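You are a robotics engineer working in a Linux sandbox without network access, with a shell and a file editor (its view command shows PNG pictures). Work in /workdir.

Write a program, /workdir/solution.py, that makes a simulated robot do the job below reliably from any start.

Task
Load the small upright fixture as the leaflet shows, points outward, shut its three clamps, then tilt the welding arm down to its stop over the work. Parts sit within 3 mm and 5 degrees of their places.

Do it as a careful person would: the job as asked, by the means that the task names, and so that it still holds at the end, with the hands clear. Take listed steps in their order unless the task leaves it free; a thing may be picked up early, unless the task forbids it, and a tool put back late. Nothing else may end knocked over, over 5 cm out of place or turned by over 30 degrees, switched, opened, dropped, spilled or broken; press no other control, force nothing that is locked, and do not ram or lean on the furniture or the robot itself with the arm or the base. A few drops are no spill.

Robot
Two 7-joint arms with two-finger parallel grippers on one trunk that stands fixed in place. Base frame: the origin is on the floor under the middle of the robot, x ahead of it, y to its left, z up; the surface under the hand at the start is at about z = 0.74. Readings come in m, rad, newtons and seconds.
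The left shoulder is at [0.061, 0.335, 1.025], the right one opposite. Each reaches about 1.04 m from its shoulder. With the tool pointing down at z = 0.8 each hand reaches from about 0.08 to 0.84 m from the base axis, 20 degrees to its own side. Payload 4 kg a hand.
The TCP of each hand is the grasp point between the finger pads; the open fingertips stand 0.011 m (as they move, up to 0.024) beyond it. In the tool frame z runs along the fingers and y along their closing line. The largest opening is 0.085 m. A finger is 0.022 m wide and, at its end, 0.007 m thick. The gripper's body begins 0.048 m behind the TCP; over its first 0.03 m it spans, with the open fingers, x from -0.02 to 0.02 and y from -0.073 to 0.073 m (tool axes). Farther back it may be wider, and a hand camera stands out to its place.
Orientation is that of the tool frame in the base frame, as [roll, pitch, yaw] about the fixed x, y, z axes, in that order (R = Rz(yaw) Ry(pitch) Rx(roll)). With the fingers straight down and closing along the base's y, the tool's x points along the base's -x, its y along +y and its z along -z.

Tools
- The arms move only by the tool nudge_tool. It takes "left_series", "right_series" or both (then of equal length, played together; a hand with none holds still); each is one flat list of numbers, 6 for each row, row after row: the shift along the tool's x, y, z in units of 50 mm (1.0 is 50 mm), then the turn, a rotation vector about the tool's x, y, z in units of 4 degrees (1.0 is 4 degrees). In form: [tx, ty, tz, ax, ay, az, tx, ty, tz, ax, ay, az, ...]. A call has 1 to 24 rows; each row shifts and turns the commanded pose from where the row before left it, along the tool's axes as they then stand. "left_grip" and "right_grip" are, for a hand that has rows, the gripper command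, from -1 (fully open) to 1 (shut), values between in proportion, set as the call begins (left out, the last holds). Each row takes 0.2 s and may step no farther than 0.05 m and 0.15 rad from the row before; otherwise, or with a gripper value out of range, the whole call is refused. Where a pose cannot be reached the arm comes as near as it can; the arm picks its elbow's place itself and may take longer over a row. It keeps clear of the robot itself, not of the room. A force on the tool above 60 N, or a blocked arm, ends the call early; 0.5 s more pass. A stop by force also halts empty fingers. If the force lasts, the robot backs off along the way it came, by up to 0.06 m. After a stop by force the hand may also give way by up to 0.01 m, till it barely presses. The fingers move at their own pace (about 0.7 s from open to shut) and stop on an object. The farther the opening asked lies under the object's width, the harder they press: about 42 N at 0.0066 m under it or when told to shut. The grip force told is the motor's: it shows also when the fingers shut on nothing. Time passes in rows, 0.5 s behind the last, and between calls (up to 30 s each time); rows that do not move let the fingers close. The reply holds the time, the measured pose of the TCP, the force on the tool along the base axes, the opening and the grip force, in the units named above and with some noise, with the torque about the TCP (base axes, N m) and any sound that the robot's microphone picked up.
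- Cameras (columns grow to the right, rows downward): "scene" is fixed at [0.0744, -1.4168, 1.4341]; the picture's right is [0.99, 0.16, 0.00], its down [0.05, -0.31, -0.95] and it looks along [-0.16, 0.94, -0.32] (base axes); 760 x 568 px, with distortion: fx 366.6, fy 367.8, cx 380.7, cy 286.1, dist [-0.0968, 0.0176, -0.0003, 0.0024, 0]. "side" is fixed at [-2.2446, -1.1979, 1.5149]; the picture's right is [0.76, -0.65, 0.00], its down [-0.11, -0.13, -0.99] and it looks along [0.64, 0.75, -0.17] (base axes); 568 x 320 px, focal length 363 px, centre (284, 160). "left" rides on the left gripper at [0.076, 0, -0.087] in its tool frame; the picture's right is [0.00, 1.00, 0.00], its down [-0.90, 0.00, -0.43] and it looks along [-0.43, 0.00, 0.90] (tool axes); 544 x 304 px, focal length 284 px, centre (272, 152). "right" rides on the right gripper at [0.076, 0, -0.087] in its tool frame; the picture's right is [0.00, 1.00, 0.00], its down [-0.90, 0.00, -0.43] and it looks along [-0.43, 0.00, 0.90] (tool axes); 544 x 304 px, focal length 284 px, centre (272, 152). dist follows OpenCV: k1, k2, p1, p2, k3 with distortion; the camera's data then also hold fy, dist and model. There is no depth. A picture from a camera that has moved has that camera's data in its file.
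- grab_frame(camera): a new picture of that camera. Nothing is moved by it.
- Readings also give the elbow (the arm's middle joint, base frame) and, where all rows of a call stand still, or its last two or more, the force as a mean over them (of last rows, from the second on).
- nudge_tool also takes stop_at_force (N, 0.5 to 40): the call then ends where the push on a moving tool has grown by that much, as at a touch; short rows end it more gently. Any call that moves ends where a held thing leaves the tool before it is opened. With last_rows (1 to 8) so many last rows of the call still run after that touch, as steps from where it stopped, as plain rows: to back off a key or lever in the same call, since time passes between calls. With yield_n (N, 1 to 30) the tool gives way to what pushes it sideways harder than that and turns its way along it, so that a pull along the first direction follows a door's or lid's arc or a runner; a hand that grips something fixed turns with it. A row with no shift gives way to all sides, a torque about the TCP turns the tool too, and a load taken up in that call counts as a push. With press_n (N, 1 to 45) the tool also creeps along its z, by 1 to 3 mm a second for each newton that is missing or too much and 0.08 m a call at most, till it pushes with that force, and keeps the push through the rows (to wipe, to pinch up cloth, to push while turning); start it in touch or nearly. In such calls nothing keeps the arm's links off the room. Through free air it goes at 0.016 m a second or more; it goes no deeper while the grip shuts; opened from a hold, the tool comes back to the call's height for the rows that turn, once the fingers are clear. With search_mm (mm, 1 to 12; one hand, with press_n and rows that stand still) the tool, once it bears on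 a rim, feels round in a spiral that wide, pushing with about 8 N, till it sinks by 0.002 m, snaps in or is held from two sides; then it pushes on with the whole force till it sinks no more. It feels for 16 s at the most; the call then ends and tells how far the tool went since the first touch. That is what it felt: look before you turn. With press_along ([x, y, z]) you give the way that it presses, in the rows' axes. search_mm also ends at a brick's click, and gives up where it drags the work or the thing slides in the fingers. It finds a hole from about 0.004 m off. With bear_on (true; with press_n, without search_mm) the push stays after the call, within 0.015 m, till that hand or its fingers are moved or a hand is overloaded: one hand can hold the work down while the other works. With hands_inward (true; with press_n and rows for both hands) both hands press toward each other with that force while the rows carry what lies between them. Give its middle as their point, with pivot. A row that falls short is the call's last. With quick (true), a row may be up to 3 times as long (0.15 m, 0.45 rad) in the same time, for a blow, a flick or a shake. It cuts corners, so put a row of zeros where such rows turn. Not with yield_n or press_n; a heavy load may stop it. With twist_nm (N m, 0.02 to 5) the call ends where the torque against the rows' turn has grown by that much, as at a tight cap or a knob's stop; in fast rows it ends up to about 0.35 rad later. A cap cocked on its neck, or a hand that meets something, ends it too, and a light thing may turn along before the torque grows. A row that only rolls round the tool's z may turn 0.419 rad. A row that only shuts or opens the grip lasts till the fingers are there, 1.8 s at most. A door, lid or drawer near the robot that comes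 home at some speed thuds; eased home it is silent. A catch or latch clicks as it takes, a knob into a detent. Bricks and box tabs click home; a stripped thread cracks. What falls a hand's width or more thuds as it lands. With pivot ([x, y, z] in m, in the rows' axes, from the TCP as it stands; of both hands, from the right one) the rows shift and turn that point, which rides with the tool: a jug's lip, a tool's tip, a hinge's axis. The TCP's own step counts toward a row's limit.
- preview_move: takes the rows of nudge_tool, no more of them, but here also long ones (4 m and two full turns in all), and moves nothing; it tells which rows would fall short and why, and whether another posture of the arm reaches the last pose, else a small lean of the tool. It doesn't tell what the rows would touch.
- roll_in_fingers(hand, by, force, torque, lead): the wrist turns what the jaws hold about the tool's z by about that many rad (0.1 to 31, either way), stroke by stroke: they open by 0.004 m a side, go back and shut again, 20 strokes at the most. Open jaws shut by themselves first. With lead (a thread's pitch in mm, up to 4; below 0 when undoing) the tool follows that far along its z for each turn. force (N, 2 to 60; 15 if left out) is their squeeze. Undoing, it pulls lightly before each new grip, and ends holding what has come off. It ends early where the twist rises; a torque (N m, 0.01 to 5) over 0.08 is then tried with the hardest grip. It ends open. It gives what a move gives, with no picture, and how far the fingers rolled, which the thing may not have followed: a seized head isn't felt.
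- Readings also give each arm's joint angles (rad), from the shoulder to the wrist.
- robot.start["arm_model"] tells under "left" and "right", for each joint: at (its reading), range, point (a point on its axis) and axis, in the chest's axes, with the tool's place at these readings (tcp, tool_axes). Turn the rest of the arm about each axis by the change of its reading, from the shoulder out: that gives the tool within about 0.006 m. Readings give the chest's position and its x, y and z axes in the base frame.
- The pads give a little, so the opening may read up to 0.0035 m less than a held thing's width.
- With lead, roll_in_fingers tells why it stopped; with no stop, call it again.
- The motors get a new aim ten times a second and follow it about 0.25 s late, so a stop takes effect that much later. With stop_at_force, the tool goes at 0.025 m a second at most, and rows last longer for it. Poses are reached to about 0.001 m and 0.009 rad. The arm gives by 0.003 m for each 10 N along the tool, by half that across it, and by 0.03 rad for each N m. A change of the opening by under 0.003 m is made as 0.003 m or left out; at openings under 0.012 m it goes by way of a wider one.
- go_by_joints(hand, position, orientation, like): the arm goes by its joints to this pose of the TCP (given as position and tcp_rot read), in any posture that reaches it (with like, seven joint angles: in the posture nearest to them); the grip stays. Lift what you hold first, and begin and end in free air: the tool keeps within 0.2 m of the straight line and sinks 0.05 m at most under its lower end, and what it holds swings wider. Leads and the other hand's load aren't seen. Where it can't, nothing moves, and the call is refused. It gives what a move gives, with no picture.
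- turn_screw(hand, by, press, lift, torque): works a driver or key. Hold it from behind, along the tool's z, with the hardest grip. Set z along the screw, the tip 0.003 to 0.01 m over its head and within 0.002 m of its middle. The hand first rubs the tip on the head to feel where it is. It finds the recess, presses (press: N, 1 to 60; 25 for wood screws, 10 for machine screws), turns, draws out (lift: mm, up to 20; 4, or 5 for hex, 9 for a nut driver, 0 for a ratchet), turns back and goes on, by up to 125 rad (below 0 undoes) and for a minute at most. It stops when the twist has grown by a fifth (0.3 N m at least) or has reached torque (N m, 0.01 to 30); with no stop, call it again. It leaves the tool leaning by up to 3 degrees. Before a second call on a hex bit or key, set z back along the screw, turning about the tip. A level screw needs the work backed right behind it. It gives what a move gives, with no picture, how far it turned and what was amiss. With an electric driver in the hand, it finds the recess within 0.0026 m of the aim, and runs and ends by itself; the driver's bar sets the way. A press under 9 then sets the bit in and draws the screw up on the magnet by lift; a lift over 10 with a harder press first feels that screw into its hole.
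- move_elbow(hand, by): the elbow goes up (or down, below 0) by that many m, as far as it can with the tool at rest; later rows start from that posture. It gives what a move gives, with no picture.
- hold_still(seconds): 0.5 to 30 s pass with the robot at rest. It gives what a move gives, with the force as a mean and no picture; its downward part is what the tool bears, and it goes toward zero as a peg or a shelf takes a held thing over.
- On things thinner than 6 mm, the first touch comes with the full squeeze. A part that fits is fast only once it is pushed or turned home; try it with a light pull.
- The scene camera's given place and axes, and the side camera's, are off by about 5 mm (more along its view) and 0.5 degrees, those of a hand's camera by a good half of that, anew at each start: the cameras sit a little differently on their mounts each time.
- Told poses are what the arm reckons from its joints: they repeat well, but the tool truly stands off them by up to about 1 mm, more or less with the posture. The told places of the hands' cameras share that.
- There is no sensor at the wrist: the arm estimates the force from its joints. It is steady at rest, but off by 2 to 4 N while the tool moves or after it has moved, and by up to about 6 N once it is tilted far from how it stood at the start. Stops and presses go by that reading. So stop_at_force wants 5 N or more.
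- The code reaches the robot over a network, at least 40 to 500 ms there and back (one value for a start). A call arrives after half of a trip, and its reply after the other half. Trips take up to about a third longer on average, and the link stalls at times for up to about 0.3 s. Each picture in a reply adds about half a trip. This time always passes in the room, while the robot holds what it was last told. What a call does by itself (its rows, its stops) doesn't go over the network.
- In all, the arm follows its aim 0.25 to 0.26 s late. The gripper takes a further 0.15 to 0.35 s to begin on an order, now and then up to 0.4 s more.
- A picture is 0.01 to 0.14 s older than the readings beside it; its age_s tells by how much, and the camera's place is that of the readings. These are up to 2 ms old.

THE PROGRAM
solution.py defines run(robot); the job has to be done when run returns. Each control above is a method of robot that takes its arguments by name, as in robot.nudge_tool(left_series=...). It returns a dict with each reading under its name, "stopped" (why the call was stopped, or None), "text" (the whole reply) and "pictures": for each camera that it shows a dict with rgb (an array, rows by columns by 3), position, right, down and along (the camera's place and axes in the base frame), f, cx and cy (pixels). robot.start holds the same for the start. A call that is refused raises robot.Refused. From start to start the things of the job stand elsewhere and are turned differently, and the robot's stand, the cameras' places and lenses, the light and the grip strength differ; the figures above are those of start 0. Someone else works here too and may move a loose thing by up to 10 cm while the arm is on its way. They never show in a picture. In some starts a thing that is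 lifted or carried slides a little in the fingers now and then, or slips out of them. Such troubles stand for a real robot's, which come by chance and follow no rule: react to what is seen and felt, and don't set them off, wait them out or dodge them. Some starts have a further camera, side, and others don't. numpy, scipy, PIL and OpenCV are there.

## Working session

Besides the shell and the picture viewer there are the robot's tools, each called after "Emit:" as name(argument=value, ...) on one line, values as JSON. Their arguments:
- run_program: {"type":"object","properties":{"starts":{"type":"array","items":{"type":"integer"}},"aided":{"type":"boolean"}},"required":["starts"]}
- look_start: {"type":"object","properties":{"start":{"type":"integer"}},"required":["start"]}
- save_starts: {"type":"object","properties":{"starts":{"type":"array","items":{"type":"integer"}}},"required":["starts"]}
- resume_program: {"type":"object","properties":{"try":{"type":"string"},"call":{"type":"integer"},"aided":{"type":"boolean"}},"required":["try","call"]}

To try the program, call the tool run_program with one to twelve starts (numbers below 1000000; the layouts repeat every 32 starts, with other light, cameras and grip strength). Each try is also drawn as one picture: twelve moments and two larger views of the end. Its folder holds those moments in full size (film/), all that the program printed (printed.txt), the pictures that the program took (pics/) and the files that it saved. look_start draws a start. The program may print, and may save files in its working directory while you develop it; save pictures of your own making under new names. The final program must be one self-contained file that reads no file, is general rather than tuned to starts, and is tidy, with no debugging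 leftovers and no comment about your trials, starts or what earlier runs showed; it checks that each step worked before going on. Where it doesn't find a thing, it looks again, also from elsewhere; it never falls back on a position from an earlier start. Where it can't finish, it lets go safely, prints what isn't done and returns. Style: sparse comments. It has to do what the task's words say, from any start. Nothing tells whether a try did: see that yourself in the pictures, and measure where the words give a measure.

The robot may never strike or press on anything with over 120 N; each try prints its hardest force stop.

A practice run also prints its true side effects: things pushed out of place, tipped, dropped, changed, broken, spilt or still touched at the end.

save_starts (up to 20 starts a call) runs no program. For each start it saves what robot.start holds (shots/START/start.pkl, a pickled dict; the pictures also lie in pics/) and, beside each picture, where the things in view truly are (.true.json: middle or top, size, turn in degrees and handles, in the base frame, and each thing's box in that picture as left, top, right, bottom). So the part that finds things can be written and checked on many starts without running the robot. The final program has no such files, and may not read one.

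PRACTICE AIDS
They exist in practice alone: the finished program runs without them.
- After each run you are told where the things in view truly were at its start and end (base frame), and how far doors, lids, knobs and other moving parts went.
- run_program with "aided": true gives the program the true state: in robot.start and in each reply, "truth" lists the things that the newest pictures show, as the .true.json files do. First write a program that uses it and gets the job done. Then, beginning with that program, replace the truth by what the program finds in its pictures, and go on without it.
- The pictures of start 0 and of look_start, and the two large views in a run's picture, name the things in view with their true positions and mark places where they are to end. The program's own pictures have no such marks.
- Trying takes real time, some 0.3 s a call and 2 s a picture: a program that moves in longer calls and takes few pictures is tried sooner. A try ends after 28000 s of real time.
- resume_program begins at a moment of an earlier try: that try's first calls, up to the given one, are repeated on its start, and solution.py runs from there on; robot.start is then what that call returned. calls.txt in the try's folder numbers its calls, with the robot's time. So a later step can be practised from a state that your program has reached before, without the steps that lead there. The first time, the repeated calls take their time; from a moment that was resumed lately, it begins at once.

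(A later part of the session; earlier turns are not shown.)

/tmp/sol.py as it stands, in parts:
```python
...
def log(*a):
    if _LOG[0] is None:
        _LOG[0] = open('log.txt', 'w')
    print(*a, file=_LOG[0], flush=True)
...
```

```bash
cd /workdir/runs/010_start5; cat > /workdir/dev/lg.sh <<'E'
#!/bin/bash
# lg.sh folder : condensed log
grep -vE "hold_ |^   shot|^register|   cand|grab |go_by|^   #.*nudge" $1/log.txt | cut -c1-${2:-170}
E
chmod +x /workdir/dev/lg.sh; /workdir/dev/lg.sh . | uniq -c | head -130
```

```text
      1 calibrate left [ 0.62  2.48 -0.55 -0.01 -0.   -0.  ] [-1.79  0.42  1.14 -0.32  0.12 -0.42 -0.33] [(418, 0.82), (232, 0.52), (371, 0.86), (232, 0.48), (238, 0.92), (232, 0
      1 calibrate right [-1.07  0.07  0.14 -0.    0.    0.03] [-2.73 -1.29  1.1   0.17  0.07  0.07 -0.1 ] [(301, 0.8), (221, 0.51), (256, 0.81), (221, 0.44), (216, 0.91), (221, 0
      1 clutter [(array([415., -84.]), array([10.,  7.])), (array([408., 432.]), array([12., 14.])), (array([306., 446.]), array([26., 32.])), (array([102., 443.]), array([15., 1
      1 part foot [-107.6 -155.7    0. ] [ 0.  -0.  62.8] ERR [ 0.4 -0.7  0.  -0.2  0. ]
      1 part upright [-79.7 223.5  12.1] [-11.8  89.9 -11.8] ERR [ 0.8  0.5  0.2  0.  90. ]
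      1 part upright [-137.3  314.1   12.2] [-59.   90.  -61.4] ERR [ 1.2  0.2  0.3 -0.4 90. ]
      1 part foot [ 189.7 -225.1    0. ] [-0.   0.  68.5] ERR [-0.4 -0.1  0.  -0.5  0. ]
      1 part cross tube [-103.1   83.7    9.9] [  0.    0.  170.6] ERR [ 0.9 -0.3 -0.1 -0.4  0. ]
      1 PICK right foot left right foot 3.32 [-117.7 -150.6   31.5] [ -0.   45.  152.8]
      1 refit foot [-0.06 -0.14 -0.12  0.01 -0.01 -0.28] 1.0 71 [-107.5 -155.8   -0.1] [ 0.  -0.  62.5] ERR [ 0.5 -0.8 -0.1 -0.5  0. ]
      1 refit foot [-0.12 -0.1  -0.28  0.02 -0.02  0.13] 0.98 59 [-107.5 -156.    -0.4] [ 0.  -0.  62.7] ERR [ 0.5 -1.  -0.4 -0.3  0. ]
      1 hold [ 0.06  0.17 -1.05  0.68 -0.    0.08] 26 [1.0, 0.9, 0.45, 0.3, 0.15, 0.26, 0.3]
      1      ERR [ 0.2  0.4 -1.3 -0.2  0. ]
      1 PUT right foot left right foot 1.48 [  0.  -75.2  29.8] [ 0.  0. 90.]
      1 hold [-0.03  0.21 -7.8   0.49  0.01 -0.01] 16 [0.6, 0.7, 0.9, 0.61, 0.34, 0.11, 0.3]
      1      ERR [ 0.6  0.7 -2.4 -0.1  2. ]
      1 hold [-0.02  0.17  0.95  0.23  0.01 -0.01] 16 [0.75, 0.28, 0.46, -0.1, 0.3, 0.3, 0.35]
      1      ERR [ 0.   0.1 -1.4  0.   2. ]
      1 lowered to -1.29
      1 refit foot [-0.62 -0.58  0.75 -0.62 -0.04 -0.18] 0.89 78 [  0.3 -75.5  29.3] [-0.7 -0.2 90. ] ERR [ 0.1 -0.6 -0.7 -0.   0. ]
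      1 PICK left foot right left foot 4.53 [ 185.8 -234.8   32.2] [   0.    40.  -111.5]
      1 refit foot [ 0.3  -0.17  0.01  0.01 -0.03  0.46] 1.0 63 [ 189.9 -224.9    0. ] [ 0.  -0.  68.9] ERR [-0.1  0.1  0.  -0.1  0. ]
      1 refit foot [ 0.4  -0.13  0.01  0.02 -0.05 -0.18] 1.0 51 [ 190.2 -224.6    0. ] [ 0.  -0.1 68.8] ERR [ 0.2  0.4  0.  -0.2  0. ]
      1 hold [-0.26  0.06 -0.49  0.02 -0.12  0.05] 30 [0.97, 0.74, 0.6, 0.14, 0.27, 0.13, 0.31]
      1      ERR [ 1.   0.2 -0.1 -0.3  0. ]
      1 PUT left foot right left foot 4.79 [ 0.  75.2 29.8] [0. 0. 0.]
      5 PUT left foot right left foot 4.68 [ 0.  75.2 29.8] [0. 0. 0.]
      1 hold [-1.39 -0.01 -3.83 -0.    1.05  0.  ] 12 [0.27, 0.53, 0.05, -0.1, -0.1, -0.1, -0.1]
      1      ERR [ 0.2 -0.7 -2.   0.1 23. ]
      1 hold [-0.4  -0.02  0.48 -0.01  1.1  -0.03] 17 [1.0, 0.62, 0.47, 0.34, 0.14, -0.04, 0.43]
      1      ERR [ 0.1 -0.8 -1.6  0.1  3. ]
      1 hold [-0.03  0.03  0.85  0.02  0.24 -0.01] 17 [1.0, 0.51, 0.45, 0.31, 0.3, 0.1, 0.36]
      1      ERR [ 0.4 -0.5 -1.6  0.   1. ]
      1 lowered to -1.41
      1 refit foot [-0.23  0.71  1.88  0.21 -0.18 -0.08] 0.9 93 [-0.3 75.7 30.3] [ 0.3 -0.4 -0.1] ERR [-0.4 -0.4  0.3 -0.1  0. ]
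      1 PICK right upright right None 5.93 [ 31.4 223.5  27.9] [-0.  14.9  0. ]
      1 refit upright [ 0.04 -1.06 -1.38 -0.28  0.01  0.  ] 0.85 58 [-81.  222.4  12.1] [-11.8  90.  -11.6] ERR [-0.5 -0.1  0.2  0.3 90. ]
      1 refit upright [ 0.2  -0.6   0.   -0.07  0.03 -0.  ] 0.74 94 [-81.  221.8  11.9] [-29.7  90.  -29.3] ERR [-0.5 -0.6 -0.1  0.4 90. ]
      1 hold [ 4.16 -0.22  0.12 -0.14 -0.98 -0.01] 54 [1.0, 0.9, 0.61, 0.9, 0.81, 0.9, 0.9]
      1      ERR [-0.2 -0.6 -2.8  0.4 90. ]
      1 PUT right upright right None 4.8 [ 156. -124.    0.] [ 0.  0. 90.]
      1 PUT right upright right None 6.32 [ 156. -124.    0.] [ 0.  0. 90.]
      2 PUT right upright right None 6.06 [ 156. -124.    0.] [ 0.  0. 90.]
      1 hold [-7.08  0.52 -0.08  0.21  2.6  -0.  ] 53 [0.92, 0.81, 0.79, 0.78, 0.79, 0.79, 0.8]
      1      ERR [ 0.4  2.  -0.  -0.2  5. ]
      1 lowered to 0.69
      1 refit upright [-0.95 -0.46  0.23  0.05 -0.01  0.06] 0.9 90 [ 156.1 -124.8    1. ] [ 0.1 -0.2 90.1] ERR [0.3 3.8 1.5 0.1 0. ]
      1 PICK right upright right right upright 1.77 [ 156.5 -119.4  162.6] [ -0.1   0.2 -89.9]
      1 refit upright [-2.53 -0.13 -0.   -0.04  0.02 -1.22] 0.64 35 [ 156.2 -127.4    1. ] [ 0.1 -0.2 88.8] ERR [ 0.4  1.3  1.5 -1.2  0. ]
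      1 refit upright [ 1.11 -0.74 -0.12 -0.04  0.05 -0.37] 0.53 65 [ 157.  -126.3    0.9] [ 0.1 -0.1 88.5] ERR [ 1.1  2.5  1.4 -1.5  0. ]
      1 hold [-2.33 -0.62  0.15 -0.16  0.5  -0.01] 47 [0.58, 0.43, 0.4, 0.37, 0.38, 0.46, 0.43]
      1      ERR [ 1.6  0.8  0.8 -1.1  0. ]
      1 PUT right upright right right upright 1.03 [ -0.3 -76.5  34.8] [  0.   0. 180.]
      1 hold [ -5.62   0.44 -22.64   0.1    1.48   0.02] 45 [0.65, 0.67, 0.56, 0.52, 0.58, 0.68, 0.71]
      1      ERR [  2.2  -1.2 -21.6  -0.2   1. ]
      1 hold [-0.12  0.25  0.3   0.08  0.11  0.  ] 45 [0.83, 0.66, 0.65, 0.52, 0.52, 0.49, 0.52]
      1      ERR [  1.4  -0.9 -20.6  -0.1   2. ]
      1 lowered to -3.14
      1 refit upright [-0.18  2.48  0.08  0.77 -0.04  0.35] 0.3 44 [  2.2 -78.9  31.8] [   0.7    0.5 -179.5] ERR [130.5  -3.8 109.3 -53.8  94. ]
      1 SETBACK the upright is not where it was
      1 part foot [  0.3 -75.5  29.3] [-0.7 -0.2 90. ] ERR [ 0.1 -0.6 -0.7 -0.   0. ]
      1 part upright [-137.3  314.1   12.2] [-59.   90.  -61.4] ERR [ 1.2  0.2  0.3 -0.4 90. ]
      1 part foot [-0.3 75.7 30.3] [ 0.3 -0.4 -0.1] ERR [-0.4 -0.4  0.3 -0.1  0. ]
      1 part cross tube [-103.1   83.7    9.9] [  0.    0.  170.6] ERR [ 0.9 -0.3 -0.1 -0.4  0. ]
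      1 part upright [-156.   -73.1   12.5] [90.   0.  89.2] ERR [  65.5   -0.4   -2.5 -179.8   94. ]
      1 PICK right upright left None 5.41 [-21.3 309.2  28.3] [-0.  28.  -2.5]
      1 refit upright [ 0.09 -1.3  -0.61 -0.4  -0.02 -0.15] 0.65 108 [-137.9  312.9   12.1] [-77.5  89.8 -79.5] ERR [ 0.5 -0.4  0.2 -0.  90. ]
      1 refit upright [ 0.22 -0.66  0.01 -0.13 -0.01 -0.  ] 0.59 95 [-137.9  312.2   11.9] [-75.6  89.8 -77.5] ERR [ 0.5 -0.9 -0.   0.1 90. ]
      1 hold [ 5.64  0.15  0.28  0.15 -1.81  0.01] 56 [1.0, 0.9, 0.88, 0.83, 0.66, 0.88, 0.9]
      1      ERR [-0.  -0.5 -3.  -0.1 90. ]
      1 PUT right upright left None 3.79 [-20. 276.   0.] [  0.   0. -90.]
      1 hold [-0.63  0.21 -0.05  0.05  0.44 -0.01] 56 [0.97, 0.88, 0.86, 0.86, 0.86, 0.86, 0.81]
      1      ERR [ 0.4 -3.5 -1.  -0.   2. ]
      1 lowered to -0.34
      1 refit upright [-1.02 -0.03  0.61 -0.1   0.12  0.07] 0.98 84 [-19.6 276.6   0.3] [ -0.   -0.1 -89.8] ERR [ 1.4 -5.2  0.8  0.2  0. ]
      1 PICK right upright left right upright 1.78 [-19.5 270.9 162. ] [ 0.   0.1 90.2]
      1 refit upright [-3.98 -0.81  0.   -0.03  0.04  0.27] 0.71 53 [-20.5 280.6   0.3] [ -0.1  -0.1 -89.6] ERR [ 0.6 -1.3  0.8  0.4  0. ]
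      1 refit upright [ 0.42 -0.03 -0.2  -0.02  0.03 -0.74] 0.47 71 [-20.5 280.2   0.1] [ -0.1  -0.  -90.3] ERR [ 0.6 -1.8  0.6 -0.3  0. ]
      1 hold [ -8.3   -0.56 -23.29  -0.16   2.21   0.02] 43 [0.6, 0.37, 0.29, 0.48, 0.48, 0.61, 0.65]
      1      ERR [  1.    3.  -22.6  -0.7   0. ]
      1 SETBACK nothing bears the part
      1 PUT right upright left right upright 1.42 [ -0.3 -76.5  34.8] [  0.   0. 180.]
      1 hold [-0.03 -0.42  0.08 -0.14  0.02  0.01] 43 [0.71, 0.59, 0.57, 0.45, 0.38, 0.36, 0.33]
      1      ERR [  2.8  -0.4 -23.4  -0.9   2. ]
      1 hold [ 1.16  0.25 -0.01  0.08 -0.41  0.01] 44 [0.74, 0.66, 0.64, 0.45, 0.43, 0.47, 0.37]
      1      ERR [  2.1  -0.7 -23.4  -0.9   2. ]
      1 SETBACK nothing bears the part
      1 PUT right upright left right upright 1.82 [ -0.3 -76.5  34.8] [  0.   0. 180.]
      1 hold [-4.21  0.32 -0.36  0.08  1.52  0.  ] 42 [0.73, 0.66, 0.63, 0.38, 0.4, 0.37, 0.41]
      1      ERR [  2.5  -0.4 -23.8   0.1   1. ]
      1 hold [ 1.71  0.13 -0.1   0.04 -0.59  0.01] 42 [0.77, 0.68, 0.69, 0.51, 0.48, 0.51, 0.55]
      1      ERR [  1.1  -0.5 -24.    0.2   2. ]
      1 SETBACK nothing bears the part
      1 PUT right upright left right upright 3.24 [ -0.3 -76.5  34.8] [  0.   0. 180.]
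      1 hold [-6.34 -0.08 -0.79 -0.05  2.26 -0.01] 38 [0.67, 0.59, 0.51, 0.32, 0.32, 0.29, 0.31]
      1      ERR [  3.3  -0.  -24.6  -0.4   0. ]
      1 hold [ 1.81  0.12 -0.23  0.04 -0.66  0.01] 40 [0.75, 0.64, 0.6, 0.46, 0.46, 0.52, 0.5]
      1      ERR [  0.9  -0.2 -24.5  -0.1   2. ]
      1 SETBACK nothing bears the part
      1 PUT right upright left right upright 3.9 [ -0.3 -76.5  34.8] [  0.   0. 180.]
      1 hold [-1.94 -0.29 -0.06 -0.1   0.61  0.01] 38 [0.73, 0.67, 0.71, 0.46, 0.44, 0.46, 0.32]
      1      ERR [  3.2   0.1 -24.7  -0.1   1. ]
      1 hold [0.04 0.4  0.13 0.13 0.04 0.01] 38 [0.72, 0.58, 0.64, 0.47, 0.43, 0.45, 0.47]
      1      ERR [  2.7  -0.7 -24.8  -0.2   1. ]
      1 SETBACK nothing bears the part
      1 PUT left upright left left upright 3.61 [-0.3 76.5 34.8] [0. 0. 0.]
      1 hold [ 0.02  0.21 -0.14  0.06 -0.07  0.01] 38 [0.76, 0.74, 0.71, 0.47, 0.43, 0.49, 0.46]
      1      ERR [ -1.5   0.4 -24.4  -0.    2. ]
      1 hold [-1.5  -0.09 -7.59 -0.02  0.1   0.01] 37 [0.44, 0.44, 0.51, 0.31, 0.12, 0.17, 0.2]
      1      ERR [ -1.6   1.  -32.6  -0.    2. ]
      1 SETBACK nothing bears the part
      1 PUT left upright left left upright 0.25 [-0.3 76.5 34.8] [0. 0. 0.]
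      1 hold [ 0.63  0.09 -1.02  0.01  0.11 -0.03] 37 [0.6, 0.49, 0.47, 0.23, 0.29, 0.35, 0.37]
      1      ERR [  1.3   0.3 -33.3  -0.    1. ]
      1 hold [ 0.5  -0.41 -0.18 -0.1  -0.18 -0.02] 37 [0.44, 0.29, 0.14, 0.14, 0.1, 0.09, 0.11]
      1      ERR [  1.1   0.2 -34.7  -0.1   0. ]
      1 SETBACK nothing bears the part
      1 PUT left upright left left upright 0.25 [-0.3 76.5 34.8] [0. 0. 0.]
      1 hold [-0.49  0.23 -0.07  0.06  0.14 -0.01] 37 [0.56, 0.47, 0.24, 0.25, 0.25, 0.23, 0.38]
      1      ERR [  1.   -0.2 -33.4  -0.1   1. ]
      1 hold [-0.75 -0.3  -0.19 -0.08  0.21 -0.01] 36 [0.41, 0.29, 0.13, 0.15, 0.13, 0.09, 0.11]
      1      ERR [  0.5   0.1 -34.8  -0.1   0. ]
      1 SETBACK nothing bears the part
      1 PUT left upright left left upright 0.25 [-0.3 76.5 34.8] [0. 0. 0.]
      1 hold [ 0.62  0.28  0.03  0.08 -0.21 -0.01] 37 [0.59, 0.47, 0.22, 0.28, 0.23, 0.21, 0.36]
      1      ERR [  0.6   0.4 -34.5   0.    1. ]
      1 hold [-0.74 -0.22 -0.15 -0.06  0.21 -0.01] 36 [0.43, 0.28, 0.08, 0.11, 0.07, 0.1, 0.13]
      1      ERR [  0.7   0.9 -35.4  -0.    0. ]
      1 SETBACK nothing bears the part
      1 PUT left upright left left upright 0.25 [-0.3 76.5 34.8] [0. 0. 0.]
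```

```bash
cd /workdir; grep -E "^   shot" runs/010_start5/log.txt | head -36 | tr '\n' ';'; python dev/show.py runs/010_start5 3 1 21p 22p 23p 24p 25p 26p 27p 28p 29p
```

```text
   shot 0 ;   shot 1 ;   shot 2 ;   shot 3 ;   shot 4 inspect foot;   shot 5 confirm foot;   shot 6 hold foot;   shot 7 hold foot;   shot 8 hold foot;   shot 9 settle foot;   shot 10 inspect foot;   shot 11 confirm foot;   shot 12 hold foot;   shot 13 hold foot;   shot 14 hold foot;   shot 15 hold foot;   shot 16 settle foot;   shot 17 inspect upright;   shot 18 confirm upright;   shot 19 hold upright;   shot 20 hold upright;   shot 21 settle upright;   shot 22 inspect upright;   shot 23 confirm upright;   shot 24 hold upright;   shot 25 hold upright;   shot 26 hold upright;   shot 27 settle upright;   shot 28 search;   shot 29 inspect upright;   shot 30 confirm upright;   shot 31 hold upright;   shot 32 hold upright;   shot 33 settle upright;   shot 34 inspect upright;   shot 35 confirm upright;
```

View /tmp/a.png

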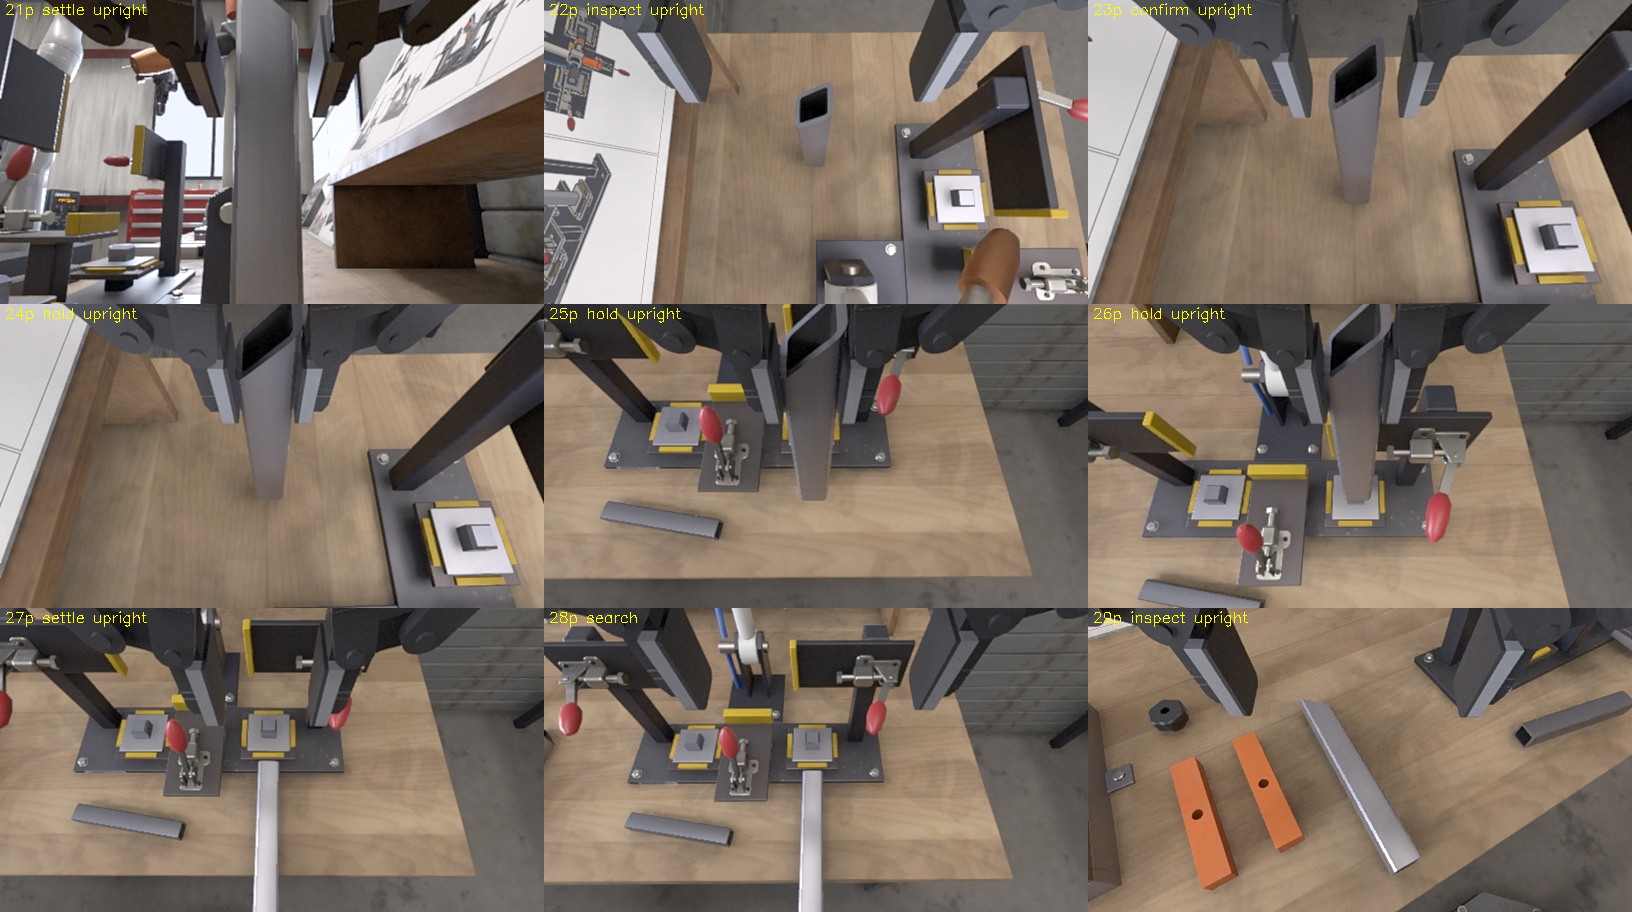

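```bash
cd /workdir/runs; cat > /workdir/dev/loads.py <<'E'
import re,sys,numpy as np
for run in sys.argv[1:]:
    print('==',run); prev=None; n=0
    for l in open(run+'/log.txt'):
        if l.startswith(('PICK','SETBACK')): print(l.strip()[:60]); prev=None
        if l.startswith('hold'): prev=None
        m=re.match(r'\s+#(\d+) t=(\d+) cpu=\d+ (\w+) .*-> \[(.*?)\] \[(.*?)\] w=([\d.]+).*LOAD \[(.*?)\]',l)
        if m:
            v=np.array(m[7].split(),float); p=np.array(m[4].split(),float); t=int(m[2])
            if prev is not None:
                d=v-prev[0]
                if abs(d[2])>2.0 or np.abs(d[:2]).max()>3.5: print('   #%s t=%d dt=%d %s w=%s'%(m[1],t,t-prev[2],m[3],m[6]),'moved',(p-prev[1]).round(),'dLOAD',d.round(1))
            prev=(v,p,t)
E
python /workdir/dev/loads.py 010_start3 010_start5 010_start12 010_start15 009_start17 | uniq | grep -v SETBACK | head -90
```

```text
== 010_start3
PICK right foot left right foot 3.41 [ -87.2 -199.    31.5] 
PICK left foot right left foot 4.6 [ 136.7 -178.9   32.2] [ 
   #207 t=394 dt=5 nudge w=18.5 moved [-118. -323.   73.] dLOAD [ 4.5 -2.6  0.8 -0.1  0. ]
   #417 t=742 dt=5 nudge w=18.5 moved [-20.  85.   1.] dLOAD [  8.4  -2.5   4.3 -15.6  49. ]
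== 010_start5
PICK right foot left right foot 3.32 [-117.7 -150.6   31.5] 
PICK left foot right left foot 4.53 [ 185.8 -234.8   32.2] [
PICK right upright right None 5.93 [ 31.4 223.5  27.9] [-0. 
   #133 t=317 dt=2 go_by w=24.7 moved [ -57.  -56. -346.] dLOAD [  1.9   1.2  -2.3 -20.6 -38. ]
PICK right upright right right upright 1.77 [ 156.5 -119.4  
PICK right upright left None 5.41 [-21.3 309.2  28.3] [-0.  
PICK right upright left right upright 1.78 [-19.5 270.9 162.
   #302 t=648 dt=3 go_by w=25.2 moved [-22.  57.   6.] dLOAD [ 0.7  4.2  1.   0.  -1. ]
   #303 t=651 dt=3 go_by w=25.2 moved [ 2. 75. 27.] dLOAD [-4.  -5.  -0.6  0.2  2. ]
   #468 t=930 dt=1 nudge w=24.7 moved [ 1.  0. -4.] dLOAD [ 3.9  0.9 -0.7 -0.1  0. ]
   #624 t=1243 dt=6 nudge w=24.7 moved [ -0.  -0. -92.] dLOAD [-1.1 -0.4  2.6  0.   0. ]
   #686 t=1374 dt=2 go_by w=24.7 moved [-16. 177. 367.] dLOAD [ 35.1 -67.9  42.  139.   51. ]
   #687 t=1377 dt=3 go_by w=24.7 moved [ -89. -100.  212.] dLOAD [ -28.2  -28.8   78.7 -282.9   48. ]
   #688 t=1380 dt=3 go_by w=24.7 moved [ 15. 114. 120.] dLOAD [ 4.4 47.2 60.3 77.9 47. ]
   #689 t=1384 dt=4 go_by w=24.7 moved [ 113.  100. -128.] dLOAD [ 31.5  56.5  10.   71.9 -49. ]
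   #690 t=1387 dt=3 go_by w=24.7 moved [ -27.  -37. -276.] dLOAD [ 90.1  29.9 -54.9 -43.4 -79. ]
   #691 t=1389 dt=2 go_by w=24.7 moved [  52. -147. -399.] dLOAD [ -15.2  -39.8 -113.    37.5   23. ]
   #697 t=1402 dt=3 nudge w=24.7 moved [  7.  -1. -43.] dLOAD [-4.4 -0.1  2.6 -0.2 -4. ]
   #698 t=1407 dt=5 nudge w=24.7 moved [-19.  47.  -0.] dLOAD [-27.9 -71.5  -6.   -4.1   3. ]
   #699 t=1411 dt=4 nudge w=24.7 moved [ 8. 24. -1.] dLOAD [-30.8 -23.   -5.5  -1.    3. ]
   #700 t=1413 dt=2 nudge w=24.7 moved [2. 4. 0.] dLOAD [-13.5  -6.7  -2.6  28.9   1. ]
   #701 t=1416 dt=3 nudge w=24.7 moved [-15. -14.  45.] dLOAD [ 23.2  16.4   8.9 -28.3  -8. ]
   #704 t=1436 dt=4 go_by w=24.7 moved [-57. 242.  53.] dLOAD [ 43.9 137.8  29.4  -5.6 -12. ]
   #705 t=1439 dt=3 go_by w=24.7 moved [231.  -4. 231.] dLOAD [ -4.8 -21.3 124.   54.2   2. ]
== 010_start12
PICK right foot left right foot 4.55 [-105.4 -128.9   32.2] 
PICK left foot left left foot 3.96 [  27.3 -242.    32.2] [ 
PICK right upright left None 4.93 [ 94.5 213.4  28. ] [ -0. 
PICK right upright left None 5.09 [ 10.5 318.2  28.4] [-0.  
PICK right upright left right upright 1.92 [192.3 126.7 160.
PICK left upright left None 4.98 [ 94.6 214.2  28. ] [  0.  
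PICK left upright left None 4.57 [ 94.4 213.9  25.8] [ -0.4 
PICK left upright left left upright 2.04 [138.1 200.5 164.5]
== 010_start15
PICK right foot left right foot 3.64 [-115.6 -103.6   31.6] 
PICK left foot left left foot 2.81 [ -94.8 -208.6   31.6] [ 
PICK right upright left None 5.28 [ 10.7 220.8  28.4] [   0.
PICK right upright left None 5.44 [ 82.8 309.4  28.1] [  0.1
PICK right upright left right upright 2.21 [157.6 199.6 158.
   #153 t=296 dt=4 nudge w=24.8 moved [  38. -208.   14.] dLOAD [ 2.6 -4.3  0.   0.4  0. ]
   #248 t=455 dt=2 go_by w=24.8 moved [-140.   33.    0.] dLOAD [-10.8   3.    1.4   3.7  23. ]
   #249 t=457 dt=2 go_by w=24.8 moved [-114.   48.   58.] dLOAD [ -8.9   4.3   6.9 147.   26. ]
   #250 t=460 dt=3 go_by w=24.8 moved [293. 190.  51.] dLOAD [   3.4  -10.8   -3.4 -138.   -14. ]
   #251 t=462 dt=2 go_by w=24.8 moved [ 53. 308.  74.] dLOAD [  8.9  -5.3  -2.5  -7.6 -11. ]
   #252 t=464 dt=2 go_by w=24.8 moved [ -30. -164.  -70.] dLOAD [ -1.7   8.2  -1.2  -5.9 -13. ]
   #253 t=466 dt=2 go_by w=24.8 moved [ -87. -126.  -53.] dLOAD [ 4.2  7.2 -0.6  0.8 -7. ]
   #254 t=469 dt=3 go_by w=24.8 moved [-128.  -87.  -36.] dLOAD [ 7.8 -0.1  0.7  1.4  8. ]
   #255 t=471 dt=2 go_by w=24.8 moved [150. -56. -12.] dLOAD [ -8.5  -6.6  -1.2  -1.4 -14. ]
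PICK cross tube left cross tube 3.6 [-100.    81.8   31.9] [
== 009_start17
PICK right foot left right foot 3.26 [-116.1 -188.5   31.7] 
PICK left foot right left foot 4.04 [ 147.  -251.5   31.5] [
```

```bash
cd /workdir/runs; /workdir/dev/lg.sh 010_start12 | tail -n +4 | uniq -c | head -120 | cut -c1-150
```

```text
      1 part foot [ -99.4 -137.4   -0. ] [ 0.  0. 35.] ERR [-0.4 -0.4 -0.  -0.   0. ]
      1 part foot [  37.4 -244.2   -0. ] [ 0.  -0.  77.6] ERR [-0.6 -0.2 -0.  -0.4  0. ]
      1 part upright [-13.  241.4  12.3] [ -5.   90.  -19.6] ERR [ 0.5  1.1  0.3 -0.6 90. ]
      1 part upright [-104.8  304.7   12.4] [-113.4   90.  -106.7] ERR [ 0.1  0.5  0.4 -0.3 90. ]
      1 part cross tube [-93.2 123.5  10. ] [ -0.   0. 171.] ERR [-0.2 -0.5 -0.  -0.   0. ]
      1 PICK right foot left right foot 4.55 [-105.4 -128.9   32.2] [  0.  40. 125.]
      1 refit foot [ 0.05 -0.11 -0.15 -0.02 -0.    0.08] 1.0 71 [ -99.3 -137.5   -0.2] [-0.   0.  35.1] ERR [-0.3 -0.5 -0.2  0.1  0. ]
      1 refit foot [-0.03  0.18 -0.25  0.01 -0.   -0.05] 1.0 50 [ -99.4 -137.4   -0.4] [ 0.  0. 35.] ERR [-0.4 -0.4 -0.4  0.   0. ]
      1 hold [ 0.01 -0.2  -1.07  0.3   0.    0.03] 31 [1.0, 0.9, 0.44, 0.4, 0.4, 0.17, 0.33]
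      1      ERR [ 0.3 -0.5 -1.6 -0.   0. ]
      1 PUT right foot left right foot 2.46 [  0.  -75.2  29.8] [ 0.  0. 90.]
      1 hold [-0.01 -0.01  0.13  0.33  0.01  0.04] 31 [0.98, 0.55, -0.1, 0.68, 0.33, -0.09, -0.09]
      1      ERR [ 0.5  1.  -1.7  0.1 20. ]
      1 hold [ 0.05 -0.09 -0.05 -0.32 -0.02  0.02] 27 [1.0, 0.9, 0.14, 0.36, 0.33, 0.26, 0.3]
      1      ERR [ 0.6  0.1 -2.4 -0.   1. ]
      1 hold [-0.05 -0.08  0.78 -0.49  0.03  0.02] 31 [1.0, 0.71, 0.48, 0.35, 0.37, 0.3, 0.32]
      1      ERR [ 0.9  0.7 -1.6  0.1  0. ]
      1 lowered to -1.31
      1 refit foot [-0.51  0.73  0.27 -0.25 -0.04 -0.14] 0.95 76 [ -0.1 -75.6  28.8] [-0.4  0.  89.9] ERR [-0.2 -0.6 -1.2 -0.1  0. ]
      1 PICK left foot left left foot 3.96 [  27.3 -242.    32.2] [ -0.   40.  167.6]
      1 refit foot [-0.51  0.15 -0.22 -0.01 -0.03  0.63] 0.96 88 [  37.2 -244.7   -0.3] [ 0.  -0.  78.2] ERR [-0.8 -0.7 -0.3  0.2  0. ]
      1 refit foot [ 0.37 -0.28 -0.27  0.02 -0.   -0.03] 0.98 55 [  37.5 -244.4   -0.5] [ 0.  -0.  78.2] ERR [-0.5 -0.4 -0.5  0.2  0. ]
      1 hold [-0.03 -0.62 -0.93  0.51  0.01 -0.01] 31 [1.0, 0.9, 0.53, 0.48, 0.23, 0.23, 0.26]
      1      ERR [ 0.4 -0.4 -0.8 -0.   0. ]
      1 PUT left foot left left foot 3.2 [ 0.  75.2 29.8] [ 0.  0. 90.]
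      1 hold [ 0.11 -0.16  0.46 -0.54 -0.05 -0.03] 31 [0.92, 0.68, 0.62, 0.52, 0.26, -0.09, -0.1]
      1      ERR [ 0.6  0.8 -1.1  0.  19. ]
      1 hold [ 0.06  0.   -0.19 -0.1  -0.02  0.02] 28 [1.0, 0.84, 0.66, 0.3, 0.23, 0.23, 0.17]
      1      ERR [ 0.8  1.  -1.2  0.   0. ]
      1 hold [-0.   -0.06  0.58 -0.05 -0.   -0.01] 30 [1.0, 0.77, 0.64, 0.3, 0.28, 0.28, 0.19]
      1      ERR [ 1.5  0.7 -0.8 -0.   0. ]
      1 lowered to -0.89
      1 refit foot [-0.18  0.77  0.23 -0.05 -0.18  0.08] 0.99 94 [-0.3 74.8 29.2] [-0.2 -0.1 90. ] ERR [ 0.6 -0.2 -0.8 -0.   0. ]
      1 PICK right upright left None 4.93 [ 94.5 213.4  28. ] [ -0.   15.  -14.6]
      1 refit upright [ 0.1  -0.46 -0.15 -0.4  -0.03  0.01] 0.54 93 [-13.2 241.   12.2] [ 5.7 89.9 -8.5] ERR [ 0.4  1.3  0.3 -0.2 90. ]
      1 refit upright [ 0.05  2.24  0.03  1.46  0.04 -0.  ] 0.31 99 [-12.7 243.2  12.1] [11.9 90.  -3.8] ERR [ 0.4  1.2  0.2 -1.7 90. ]
      1 SETBACK the upright is not where it was
      1 part foot [ -0.1 -75.6  28.8] [-0.4  0.  89.9] ERR [-0.2 -0.6 -1.2 -0.1  0. ]
      1 part foot [-0.3 74.8 29.2] [-0.2 -0.1 90. ] ERR [ 0.6 -0.2 -0.8 -0.   0. ]
      1 part upright [-104.8  304.7   12.4] [-113.4   90.  -106.7] ERR [ 0.1  0.5  0.4 -0.3 90. ]
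      1 part cross tube [-93.2 123.5  10. ] [ -0.   0. 171.] ERR [-0.2 -0.5 -0.  -0.   0. ]
      1 part upright [-12.9 242.2  12.3] [31.9 90.  17.4] ERR [ 0.6  1.9  0.4 -0.6 90. ]
      1 PICK right upright left None 5.09 [ 10.5 318.2  28.4] [-0.  28.   6.7]
      1 refit upright [ 0.1  -0.74 -0.15 -0.69 -0.05 -0.14] 0.76 98 [-104.9  303.9   12.3] [-79.6  89.8 -72.2] ERR [-0.1  0.8  0.4  0.4 90. ]
      1 refit upright [ 0.08 -1.2   0.   -0.08  0.02  0.01] 0.52 97 [-104.7  302.7   12.2] [-86.4  89.8 -78.9] ERR [ 0.  -0.2  0.3  0.5 90. ]
      1 hold [ 4.87 -0.31  0.2  -0.07 -1.29  0.01] 56 [1.0, 0.9, 0.62, 0.32, 0.67, 0.9, 0.9]
      1      ERR [-0.2 -0.3 -3.   0.3 90. ]
      1 PUT right upright left None 4.43 [188. 132.   0.] [  0.   0. -60.]
      1 hold [-0.94  0.19 -0.04  0.06  0.31 -0.  ] 55 [1.0, 0.9, 0.9, 0.9, 0.9, 0.9, 0.88]
      1      ERR [ 1.2 -1.3 -1.5  0.2  1. ]
      1 lowered to -1.06
      1 refit upright [ 0.23  0.53  0.03 -0.08  0.51 -0.11] 0.93 96 [188.7 132.7  -1. ] [ -0.    0.3 -60. ] ERR [ 2.1 -2.8 -0.5  0.   0. ]
      1 PICK right upright left right upright 1.92 [192.3 126.7 160.6] [  0.   -0.3 120. ]
      1 refit upright [-2.97 -0.33 -0.04  0.03 -0.03 -0.22] 0.74 38 [187.  135.1  -1. ] [  0.    0.3 -60.2] ERR [ 0.2 -0.4 -0.5 -0.2  0. ]
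      1 refit upright [-0.93  0.44 -0.09  0.01  0.02 -0.23] 0.78 71 [186.9 136.1  -1.1] [  0.    0.3 -60.4] ERR [ 0.1  0.6 -0.6 -0.4  0. ]
      1 hold [-2.8   0.18 -0.5   0.06  0.57 -0.02] 49 [0.91, 0.68, 0.57, 0.53, 0.55, 0.69, 0.64]
      1      ERR [ 0.2  2.5 -0.7 -0.3  0. ]
      1 PUT right upright left right upright 1.14 [ -0.3 -76.5  34.8] [  0.   0. 180.]
      1 hold [0.1  0.03 0.59 0.04 0.19 0.04] 50 [0.85, 0.65, 0.53, 0.53, 0.55, 0.7, 0.69]
      1      ERR [ 2.2  0.2 -1.6  0.   1. ]
      1 hold [ 2.03 -0.1  -0.05 -0.02 -0.64  0.02] 50 [0.88, 0.72, 0.62, 0.59, 0.6, 0.76, 0.73]
      1      ERR [ 2.7  0.1 -1.9 -0.   1. ]
      1 lowered to -0.41
      1 refit upright [-0.66 -0.84 -0.09  0.14  0.03 -0.24] 0.91 46 [  0.  -76.   34.3] [  0.1  -0.1 179.8] ERR [ 1.3  0.1 -1.2 -0.2  0. ]
      1 PICK left upright left None 4.98 [ 94.6 214.2  28. ] [  0.   15.  -14.6]
      1 refit upright [ 0.15 -0.84 -0.04 -0.52 -0.08  0.03] 0.46 92 [-13.1 241.4  12.2] [25.  89.9 10.9] ERR [ 0.6  1.9  0.3 -0.1 90. ]
      1 refit upright [ 0.01  1.1   0.01  0.36 -0.   -0.  ] 0.5 99 [-12.9 242.4  12.2] [22.9 89.9  8.4] ERR [ 0.7  2.4  0.3 -0.4 90. ]
      1 hold [ 5.99 -0.56  0.29 -0.27 -1.93 -0.  ] 51 [1.0, 0.9, 0.66, 0.84, 0.68, 0.89, 0.89]
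      1      ERR [ 0.5 -0.1 -3.4 -0.3 90. ]
      1 lowered to -2.28
      1 PICK left upright left None 4.57 [ 94.4 213.9  25.8] [ -0.4  15.  -14.6]
      1 refit upright [ 0.14  0.78  0.68  0.29 -0.08  0.02] 0.56 89 [-12.3 242.3   9.9] [-71.7  89.6 -86.5] ERR [ 2.1  0.6 -1.9  0.2 90. ]
      1 refit upright [ 0.04  1.48  0.01  0.9   0.   -0.  ] 0.41 99 [-11.9 243.7   9.8] [-71.5  89.6 -87.3] ERR [ 2.1  0.7 -2.  -0.7 90. ]
      1 hold [ 2.93 -0.71  0.13 -0.31 -1.03  0.01] 50 [1.0, 0.68, 0.84, 0.78, 0.66, 0.87, 0.86]
      1      ERR [ 2.5 -0.4 -4.  -0.4 90. ]
      1 PUT left upright left None 3.81 [140. 196.   0.] [  0.   0. -60.]
      1 hold [-1.91  0.16 -0.05  0.07  0.71  0.  ] 51 [0.99, 0.89, 0.9, 0.9, 0.9, 0.89, 0.9]
      1      ERR [ 1.9 -1.7  1.4 -0.2  2. ]
      1 lowered to 2.01
      1 refit upright [-0.93  0.12  0.73 -0.04  0.84 -0.09] 0.95 103 [140.2 197.    2.8] [  0.    0.7 -60.1] ERR [ 2.7 -3.   3.3 -0.1  0. ]
      1 PICK left upright left left upright 2.04 [138.1 200.5 164.5] [  0.    0.7 -60.1]
      1 refit upright [-3.62 -0.52 -0.09  0.03 -0.07 -0.03] 0.61 52 [138.  199.9   2.7] [  0.1   0.6 -60.1] ERR [ 0.4 -0.   3.2 -0.1  0. ]
      1 refit upright [-0.02  0.03 -0.09 -0.04 -0.11  0.05] 0.42 73 [138.  199.9   2.7] [  0.    0.5 -60.1] ERR [ 0.3  0.2  3.2 -0.1  0. ]
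      1 hold [ 3.86  0.24 -4.63  0.07 -1.02  0.03] 49 [0.74, 0.79, 0.63, 0.52, 0.5, 0.5, 0.45]
      1      ERR [ 2.1 -1.3 -2.6 -0.   0. ]
      1 SETBACK nothing bears the part
      1 PUT left upright left left upright 0.96 [-0.3 76.5 34.8] [0. 0. 0.]
      1 hold [ 1.11 -0.09  0.25 -0.03 -0.4  -0.03] 47 [0.9, 0.67, 0.56, 0.58, 0.55, 0.52, 0.66]
      1      ERR [ 2.7  0.3 -1.7 -0.2  0. ]
      1 hold [  2.     0.12 -24.41   0.02  -0.86   0.  ] 42 [0.75, 0.69, 0.57, 0.58, 0.54, 0.59, 0.76]
      1      ERR [  4.   -0.1 -26.7   0.3   1. ]
      1 SETBACK nothing bears the part
      1 PUT left upright left left upright 0.82 [-0.3 76.5 34.8] [0. 0. 0.]
      1 hold [ 0.07 -0.05  0.07 -0.   -0.1  -0.01] 42 [0.83, 0.64, 0.63, 0.49, 0.44, 0.47, 0.44]
      1      ERR [  2.4  -0.1 -26.3  -0.1   2. ]
      1 hold [-1.83  0.01  0.04  0.02  0.62 -0.01] 42 [0.81, 0.7, 0.71, 0.56, 0.53, 0.5, 0.42]
      1      ERR [  2.8  -0.2 -26.1  -0.    2. ]
      1 SETBACK nothing bears the part
      1 PUT left upright left left upright 0.78 [-0.3 76.5 34.8] [0. 0. 0.]
      1 hold [ 1.94  0.13 -0.09  0.03 -0.65 -0.  ] 42 [0.84, 0.52, 0.56, 0.39, 0.42, 0.44, 0.44]
      1      ERR [  3.9   0.  -26.5  -0.    1. ]
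      1 hold [-1.95 -0.09  0.08 -0.    0.65 -0.01] 42 [0.83, 0.71, 0.7, 0.52, 0.5, 0.41, 0.36]
      1      ERR [  2.3   0.5 -26.9   0.    2. ]
      1 SETBACK nothing bears the part
      1 PUT left upright left left upright 0.77 [-0.3 76.5 34.8] [0. 0. 0.]
      1 hold [-0.39 -0.03 -0.12 -0.    0.17 -0.01] 43 [0.7, 0.61, 0.6, 0.44, 0.46, 0.47, 0.46]
      1      ERR [  1.9   0.4 -25.6  -0.1   1. ]
      1 hold [-1.86 -0.01 -0.2  -0.    0.74 -0.01] 44 [0.8, 0.68, 0.67, 0.5, 0.5, 0.52, 0.46]
      1      ERR [  2.2   0.5 -26.6  -0.1   1. ]
      1 SETBACK nothing bears the part
      1 PUT left upright left left upright 0.72 [-0.3 76.5 34.8] [0. 0. 0.]
      1 hold [ 4.1   0.14 -0.16  0.03 -1.38  0.  ] 42 [0.82, 0.49, 0.51, 0.39, 0.41, 0.41, 0.42]
      1      ERR [  4.    0.5 -27.2   0.    0. ]
      1 hold [-2.75 -0.11  0.19 -0.03  0.91 -0.02] 43 [0.81, 0.7, 0.68, 0.51, 0.51, 0.47, 0.41]
      1      ERR [  1.9  -0.7 -26.4   0.1   2. ]
      1 SETBACK nothing bears the part
      1 PUT left upright left left upright 0.71 [-0.3 76.5 34.8] [0. 0. 0.]
      1 hold [ 2.73  0.11  0.08  0.03 -0.98 -0.  ] 42 [0.8, 0.68, 0.53, 0.41, 0.33, 0.43, 0.41]
      1      ERR [  4.   -0.4 -26.1   0.2   1. ]
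      1 hold [-2.64 -0.1   0.11 -0.02  0.88 -0.02] 43 [0.8, 0.72, 0.68, 0.54, 0.54, 0.53, 0.52]
```

```bash
cd /workdir/runs; ls -l --time-style=full-iso 010_start*/log.txt 010_start*/solution.py 009*/log.txt | cut -c30-; for s in 010_start3 010_start5 010_start12 010_start15; do tail -3 $s/log.txt | cut -c1-100; ls -l --time-style=full-iso $s/pics | sed -n '2p;$p' | cut -c30-; done; grep -h "refused" 010_*/log.txt | sort | uniq -c | cut -c1-400; grep -n -B4 -m2 "refused" 010_start5/log.txt | cut -c1-220; /workdir/dev/lg.sh 010_start15 | grep -E "SETB|PICK|PUT" | uniq -c | cut -c1-200
```

```text
22 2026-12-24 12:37:12.309465382 +0000 009_start17/log.txt
49 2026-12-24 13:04:21.769534110 +0000 010_start12/log.txt
58 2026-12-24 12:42:09.245068194 +0000 010_start12/solution.py
19 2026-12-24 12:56:28.421514145 +0000 010_start15/log.txt
58 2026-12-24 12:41:53.443449762 +0000 010_start15/solution.py
33 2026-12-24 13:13:21.361556869 +0000 010_start3/log.txt
58 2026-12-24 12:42:10.725663073 +0000 010_start3/solution.py
11 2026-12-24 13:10:20.707895672 +0000 010_start5/log.txt
58 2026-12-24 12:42:14.824711925 +0000 010_start5/solution.py
register [-0.41 -0.43  0.14  0.16 -0.05 -0.11] 581 0.43
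   #422 t=750 cpu=1089 nudge {'right_series': 5, 'right_grip': 1.0} -> [-48.4 105.2 209.2] [ -0.  -1
   #423 t=752 cpu=1089 nudge {'right_series': 9, 'stop_at_force': 10} -> [-46.5 106.5 205.5] [  0.5 
96 1970-01-01 00:00:00.000000000 +0000 000_left.json
67 1970-01-01 00:00:00.000000000 +0000 472_right.png
   #703 t=1432 cpu=75 nudge {'left_series': 4, 'stop_at_force': 16} -> [-224.6  167.3  307.1] [ 11. 
   #704 t=1436 cpu=75 go_by {'hand': 'left'} -> [-281.5  408.9  360.5] [ 14.9 -20.2  13.1] w=24.7 F=
   #705 t=1439 cpu=75 go_by {'hand': 'left'} -> [-50.8 404.5 591.5] [  7.9 -74.4   9.4] w=24.7 F=[-1
95 1970-01-01 00:00:00.000000000 +0000 000_left.json
96 1970-01-01 00:00:00.000000000 +0000 765_left.png
register [ 0.22 -0.09  0.38  0.09 -0.01 -0.06] 487 0.87
   #591 t=1118 cpu=60 nudge {'left_series': 5, 'left_grip': 1.0} -> [-48.4 107.3 209.8] [ -0.1 -11.3
   #592 t=1119 cpu=60 nudge {'left_series': 9, 'stop_at_force': 10} -> [-45.4 107.7 200.6] [ -0.1 -1
96 1970-01-01 00:00:00.000000000 +0000 000_left.json
09 1970-01-01 00:00:00.000000000 +0000 647_left.png
   #381 t=741 cpu=46 go_by {'hand': 'right'} -> [ -51.5 -149.4  411.9] [  13.4    4.6 -132. ] w=84.8
   #382 t=746 cpu=46 go_by {'hand': 'right'} -> [ -62.6 -358.7  441. ] [-4.   5.2 95.8] w=84.8 F=[ 0
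   #383 t=752 cpu=46 go_by {'hand': 'right'} -> [-202.5 -530.   461.9] [  0.   -0.3 -34.9] w=84.8 F=
97 1970-01-01 00:00:00.000000000 +0000 000_left.json
22 1970-01-01 00:00:00.000000000 +0000 427_right.png
      8 SETBACK go_by_joints was refused: it found no way there; nothing moved
134-   #79 t=193 cpu=10 go_by {'hand': 'right'} -> [ 219.  -403.4  160.4] [  30.    14.5 -108.6] w=18.5 F=[ 0.  -1.6 -2.3]  LOAD [ 0.8 -0.2 -0.4  0.5 36. ] 
135-   #80 t=195 cpu=10 go_by {'hand': 'right'} -> [ 221.4 -542.9  369. ] [  60.    -3.  -120.1] w=18.5 F=[ 1.4 -3.3 -2.7]  LOAD [ 0.8 -0.1 -0.3  0.5 69. ] 
136-   #81 t=198 cpu=10 go_by {'hand': 'right'} -> [ 262.6 -140.3  415.6] [ 61.3  21.4 -91.7] w=18.5 F=[ 0.7 -2.9 -3.2]  LOAD [ 0.9  0.1 -0.7  0.2 55. ] 
137-   #82 t=200 cpu=10 go_by {'hand': 'right'} -> [ 51.2 212.4 505.5] [ 65.6  40.3 -58.7] w=18.5 F=[ 1.5 -1.6 -3.8]  LOAD [ 0.1  0.1 -0.2 -0.2 49. ] 
138:SETBACK go_by_joints was refused: it found no way there; nothing moved
139-PUT left foot right left foot 4.68 [ 0.  75.2 29.8] [0. 0. 0.]
140:SETBACK go_by_joints was refused: it found no way there; nothing moved
      1 PICK right foot left right foot 3.64 [-115.6 -103.6   31.6] [ -0.   45.  157.8]
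      1 PUT right foot left right foot 1.86 [  0.  -75.2  29.8] [ 0.  0. 90.]
      1 PICK left foot left left foot 2.81 [ -94.8 -208.6   31.6] [ -0.   45.  120.1]
      1 PUT left foot left left foot 2.13 [ 0.  75.2 29.8] [ 0.  0. 90.]
      1 PICK right upright left None 5.28 [ 10.7 220.8  28.4] [   0.   -28.  -169.1]
      1 SETBACK the upright is not where it was
      1 PICK right upright left None 5.44 [ 82.8 309.4  28.1] [  0.1 -15.  168.2]
      1 PUT right upright left None 4.62 [156. 212.   0.] [  0.   0. -90.]
      1 PICK right upright left right upright 2.21 [157.6 199.6 158.1] [ 0.1 -0.7 92.8]
      1 SETBACK nothing bears the part
      1 PUT right upright left right upright 2.4 [ -0.3 -76.5  34.8] [  0.   0. 180.]
      1 SETBACK nothing bears the part
      1 PUT right upright left right upright 2.53 [ -0.3 -76.5  34.8] [  0.   0. 180.]
      1 SETBACK nothing bears the part
      1 PUT right upright left right upright 2.59 [ -0.3 -76.5  34.8] [  0.   0. 180.]
      1 SETBACK nothing bears the part
      1 PUT right upright left right upright 3.48 [ -0.3 -76.5  34.8] [  0.   0. 180.]
      1 SETBACK nothing bears the part
      1 PUT right upright left right upright 3.77 [ -0.3 -76.5  34.8] [  0.   0. 180.]
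      1 SETBACK nothing bears the part
      1 PUT right upright left right upright 3.62 [ -0.3 -76.5  34.8] [  0.   0. 180.]
      1 SETBACK nothing bears the part
      1 PUT right upright left right upright 3.69 [ -0.3 -76.5  34.8] [  0.   0. 180.]
      1 SETBACK nothing bears the part
      1 PUT right upright left None 5.49 [140. 180.   0.] [  0.   0. 180.]
      1 SETBACK stopped in row 2 (left hand): the force on the tool changed by as much as was asked; the commanded pose now lies on the row's line, as far along as the tool got
      1 PUT right upright left None 5.47 [140. 180.   0.] [  0.   0. 180.]
      1 SETBACK stopped in row 2 (left hand): the force on the tool changed by as much as was asked; the commanded pose now lies on the row's line, as far along as the tool got
      1 PUT right upright left None 5.41 [140. 180.   0.] [  0.   0. 180.]
      1 SETBACK stopped in row 2 (left hand): the force on the tool changed by as much as was asked; the commanded pose now lies on the row's line, as far along as the tool got
      1 PUT left upright left left upright 3.71 [-0.3 76.5 34.8] [0. 0. 0.]
      1 PICK cross tube left cross tube 3.6 [-100.    81.8   31.9] [  -0.     0.  -107.8]
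      1 PUT cross tube left cross tube 2.07 [-10.6   0.   81.4] [  0.  22. 180.]
```

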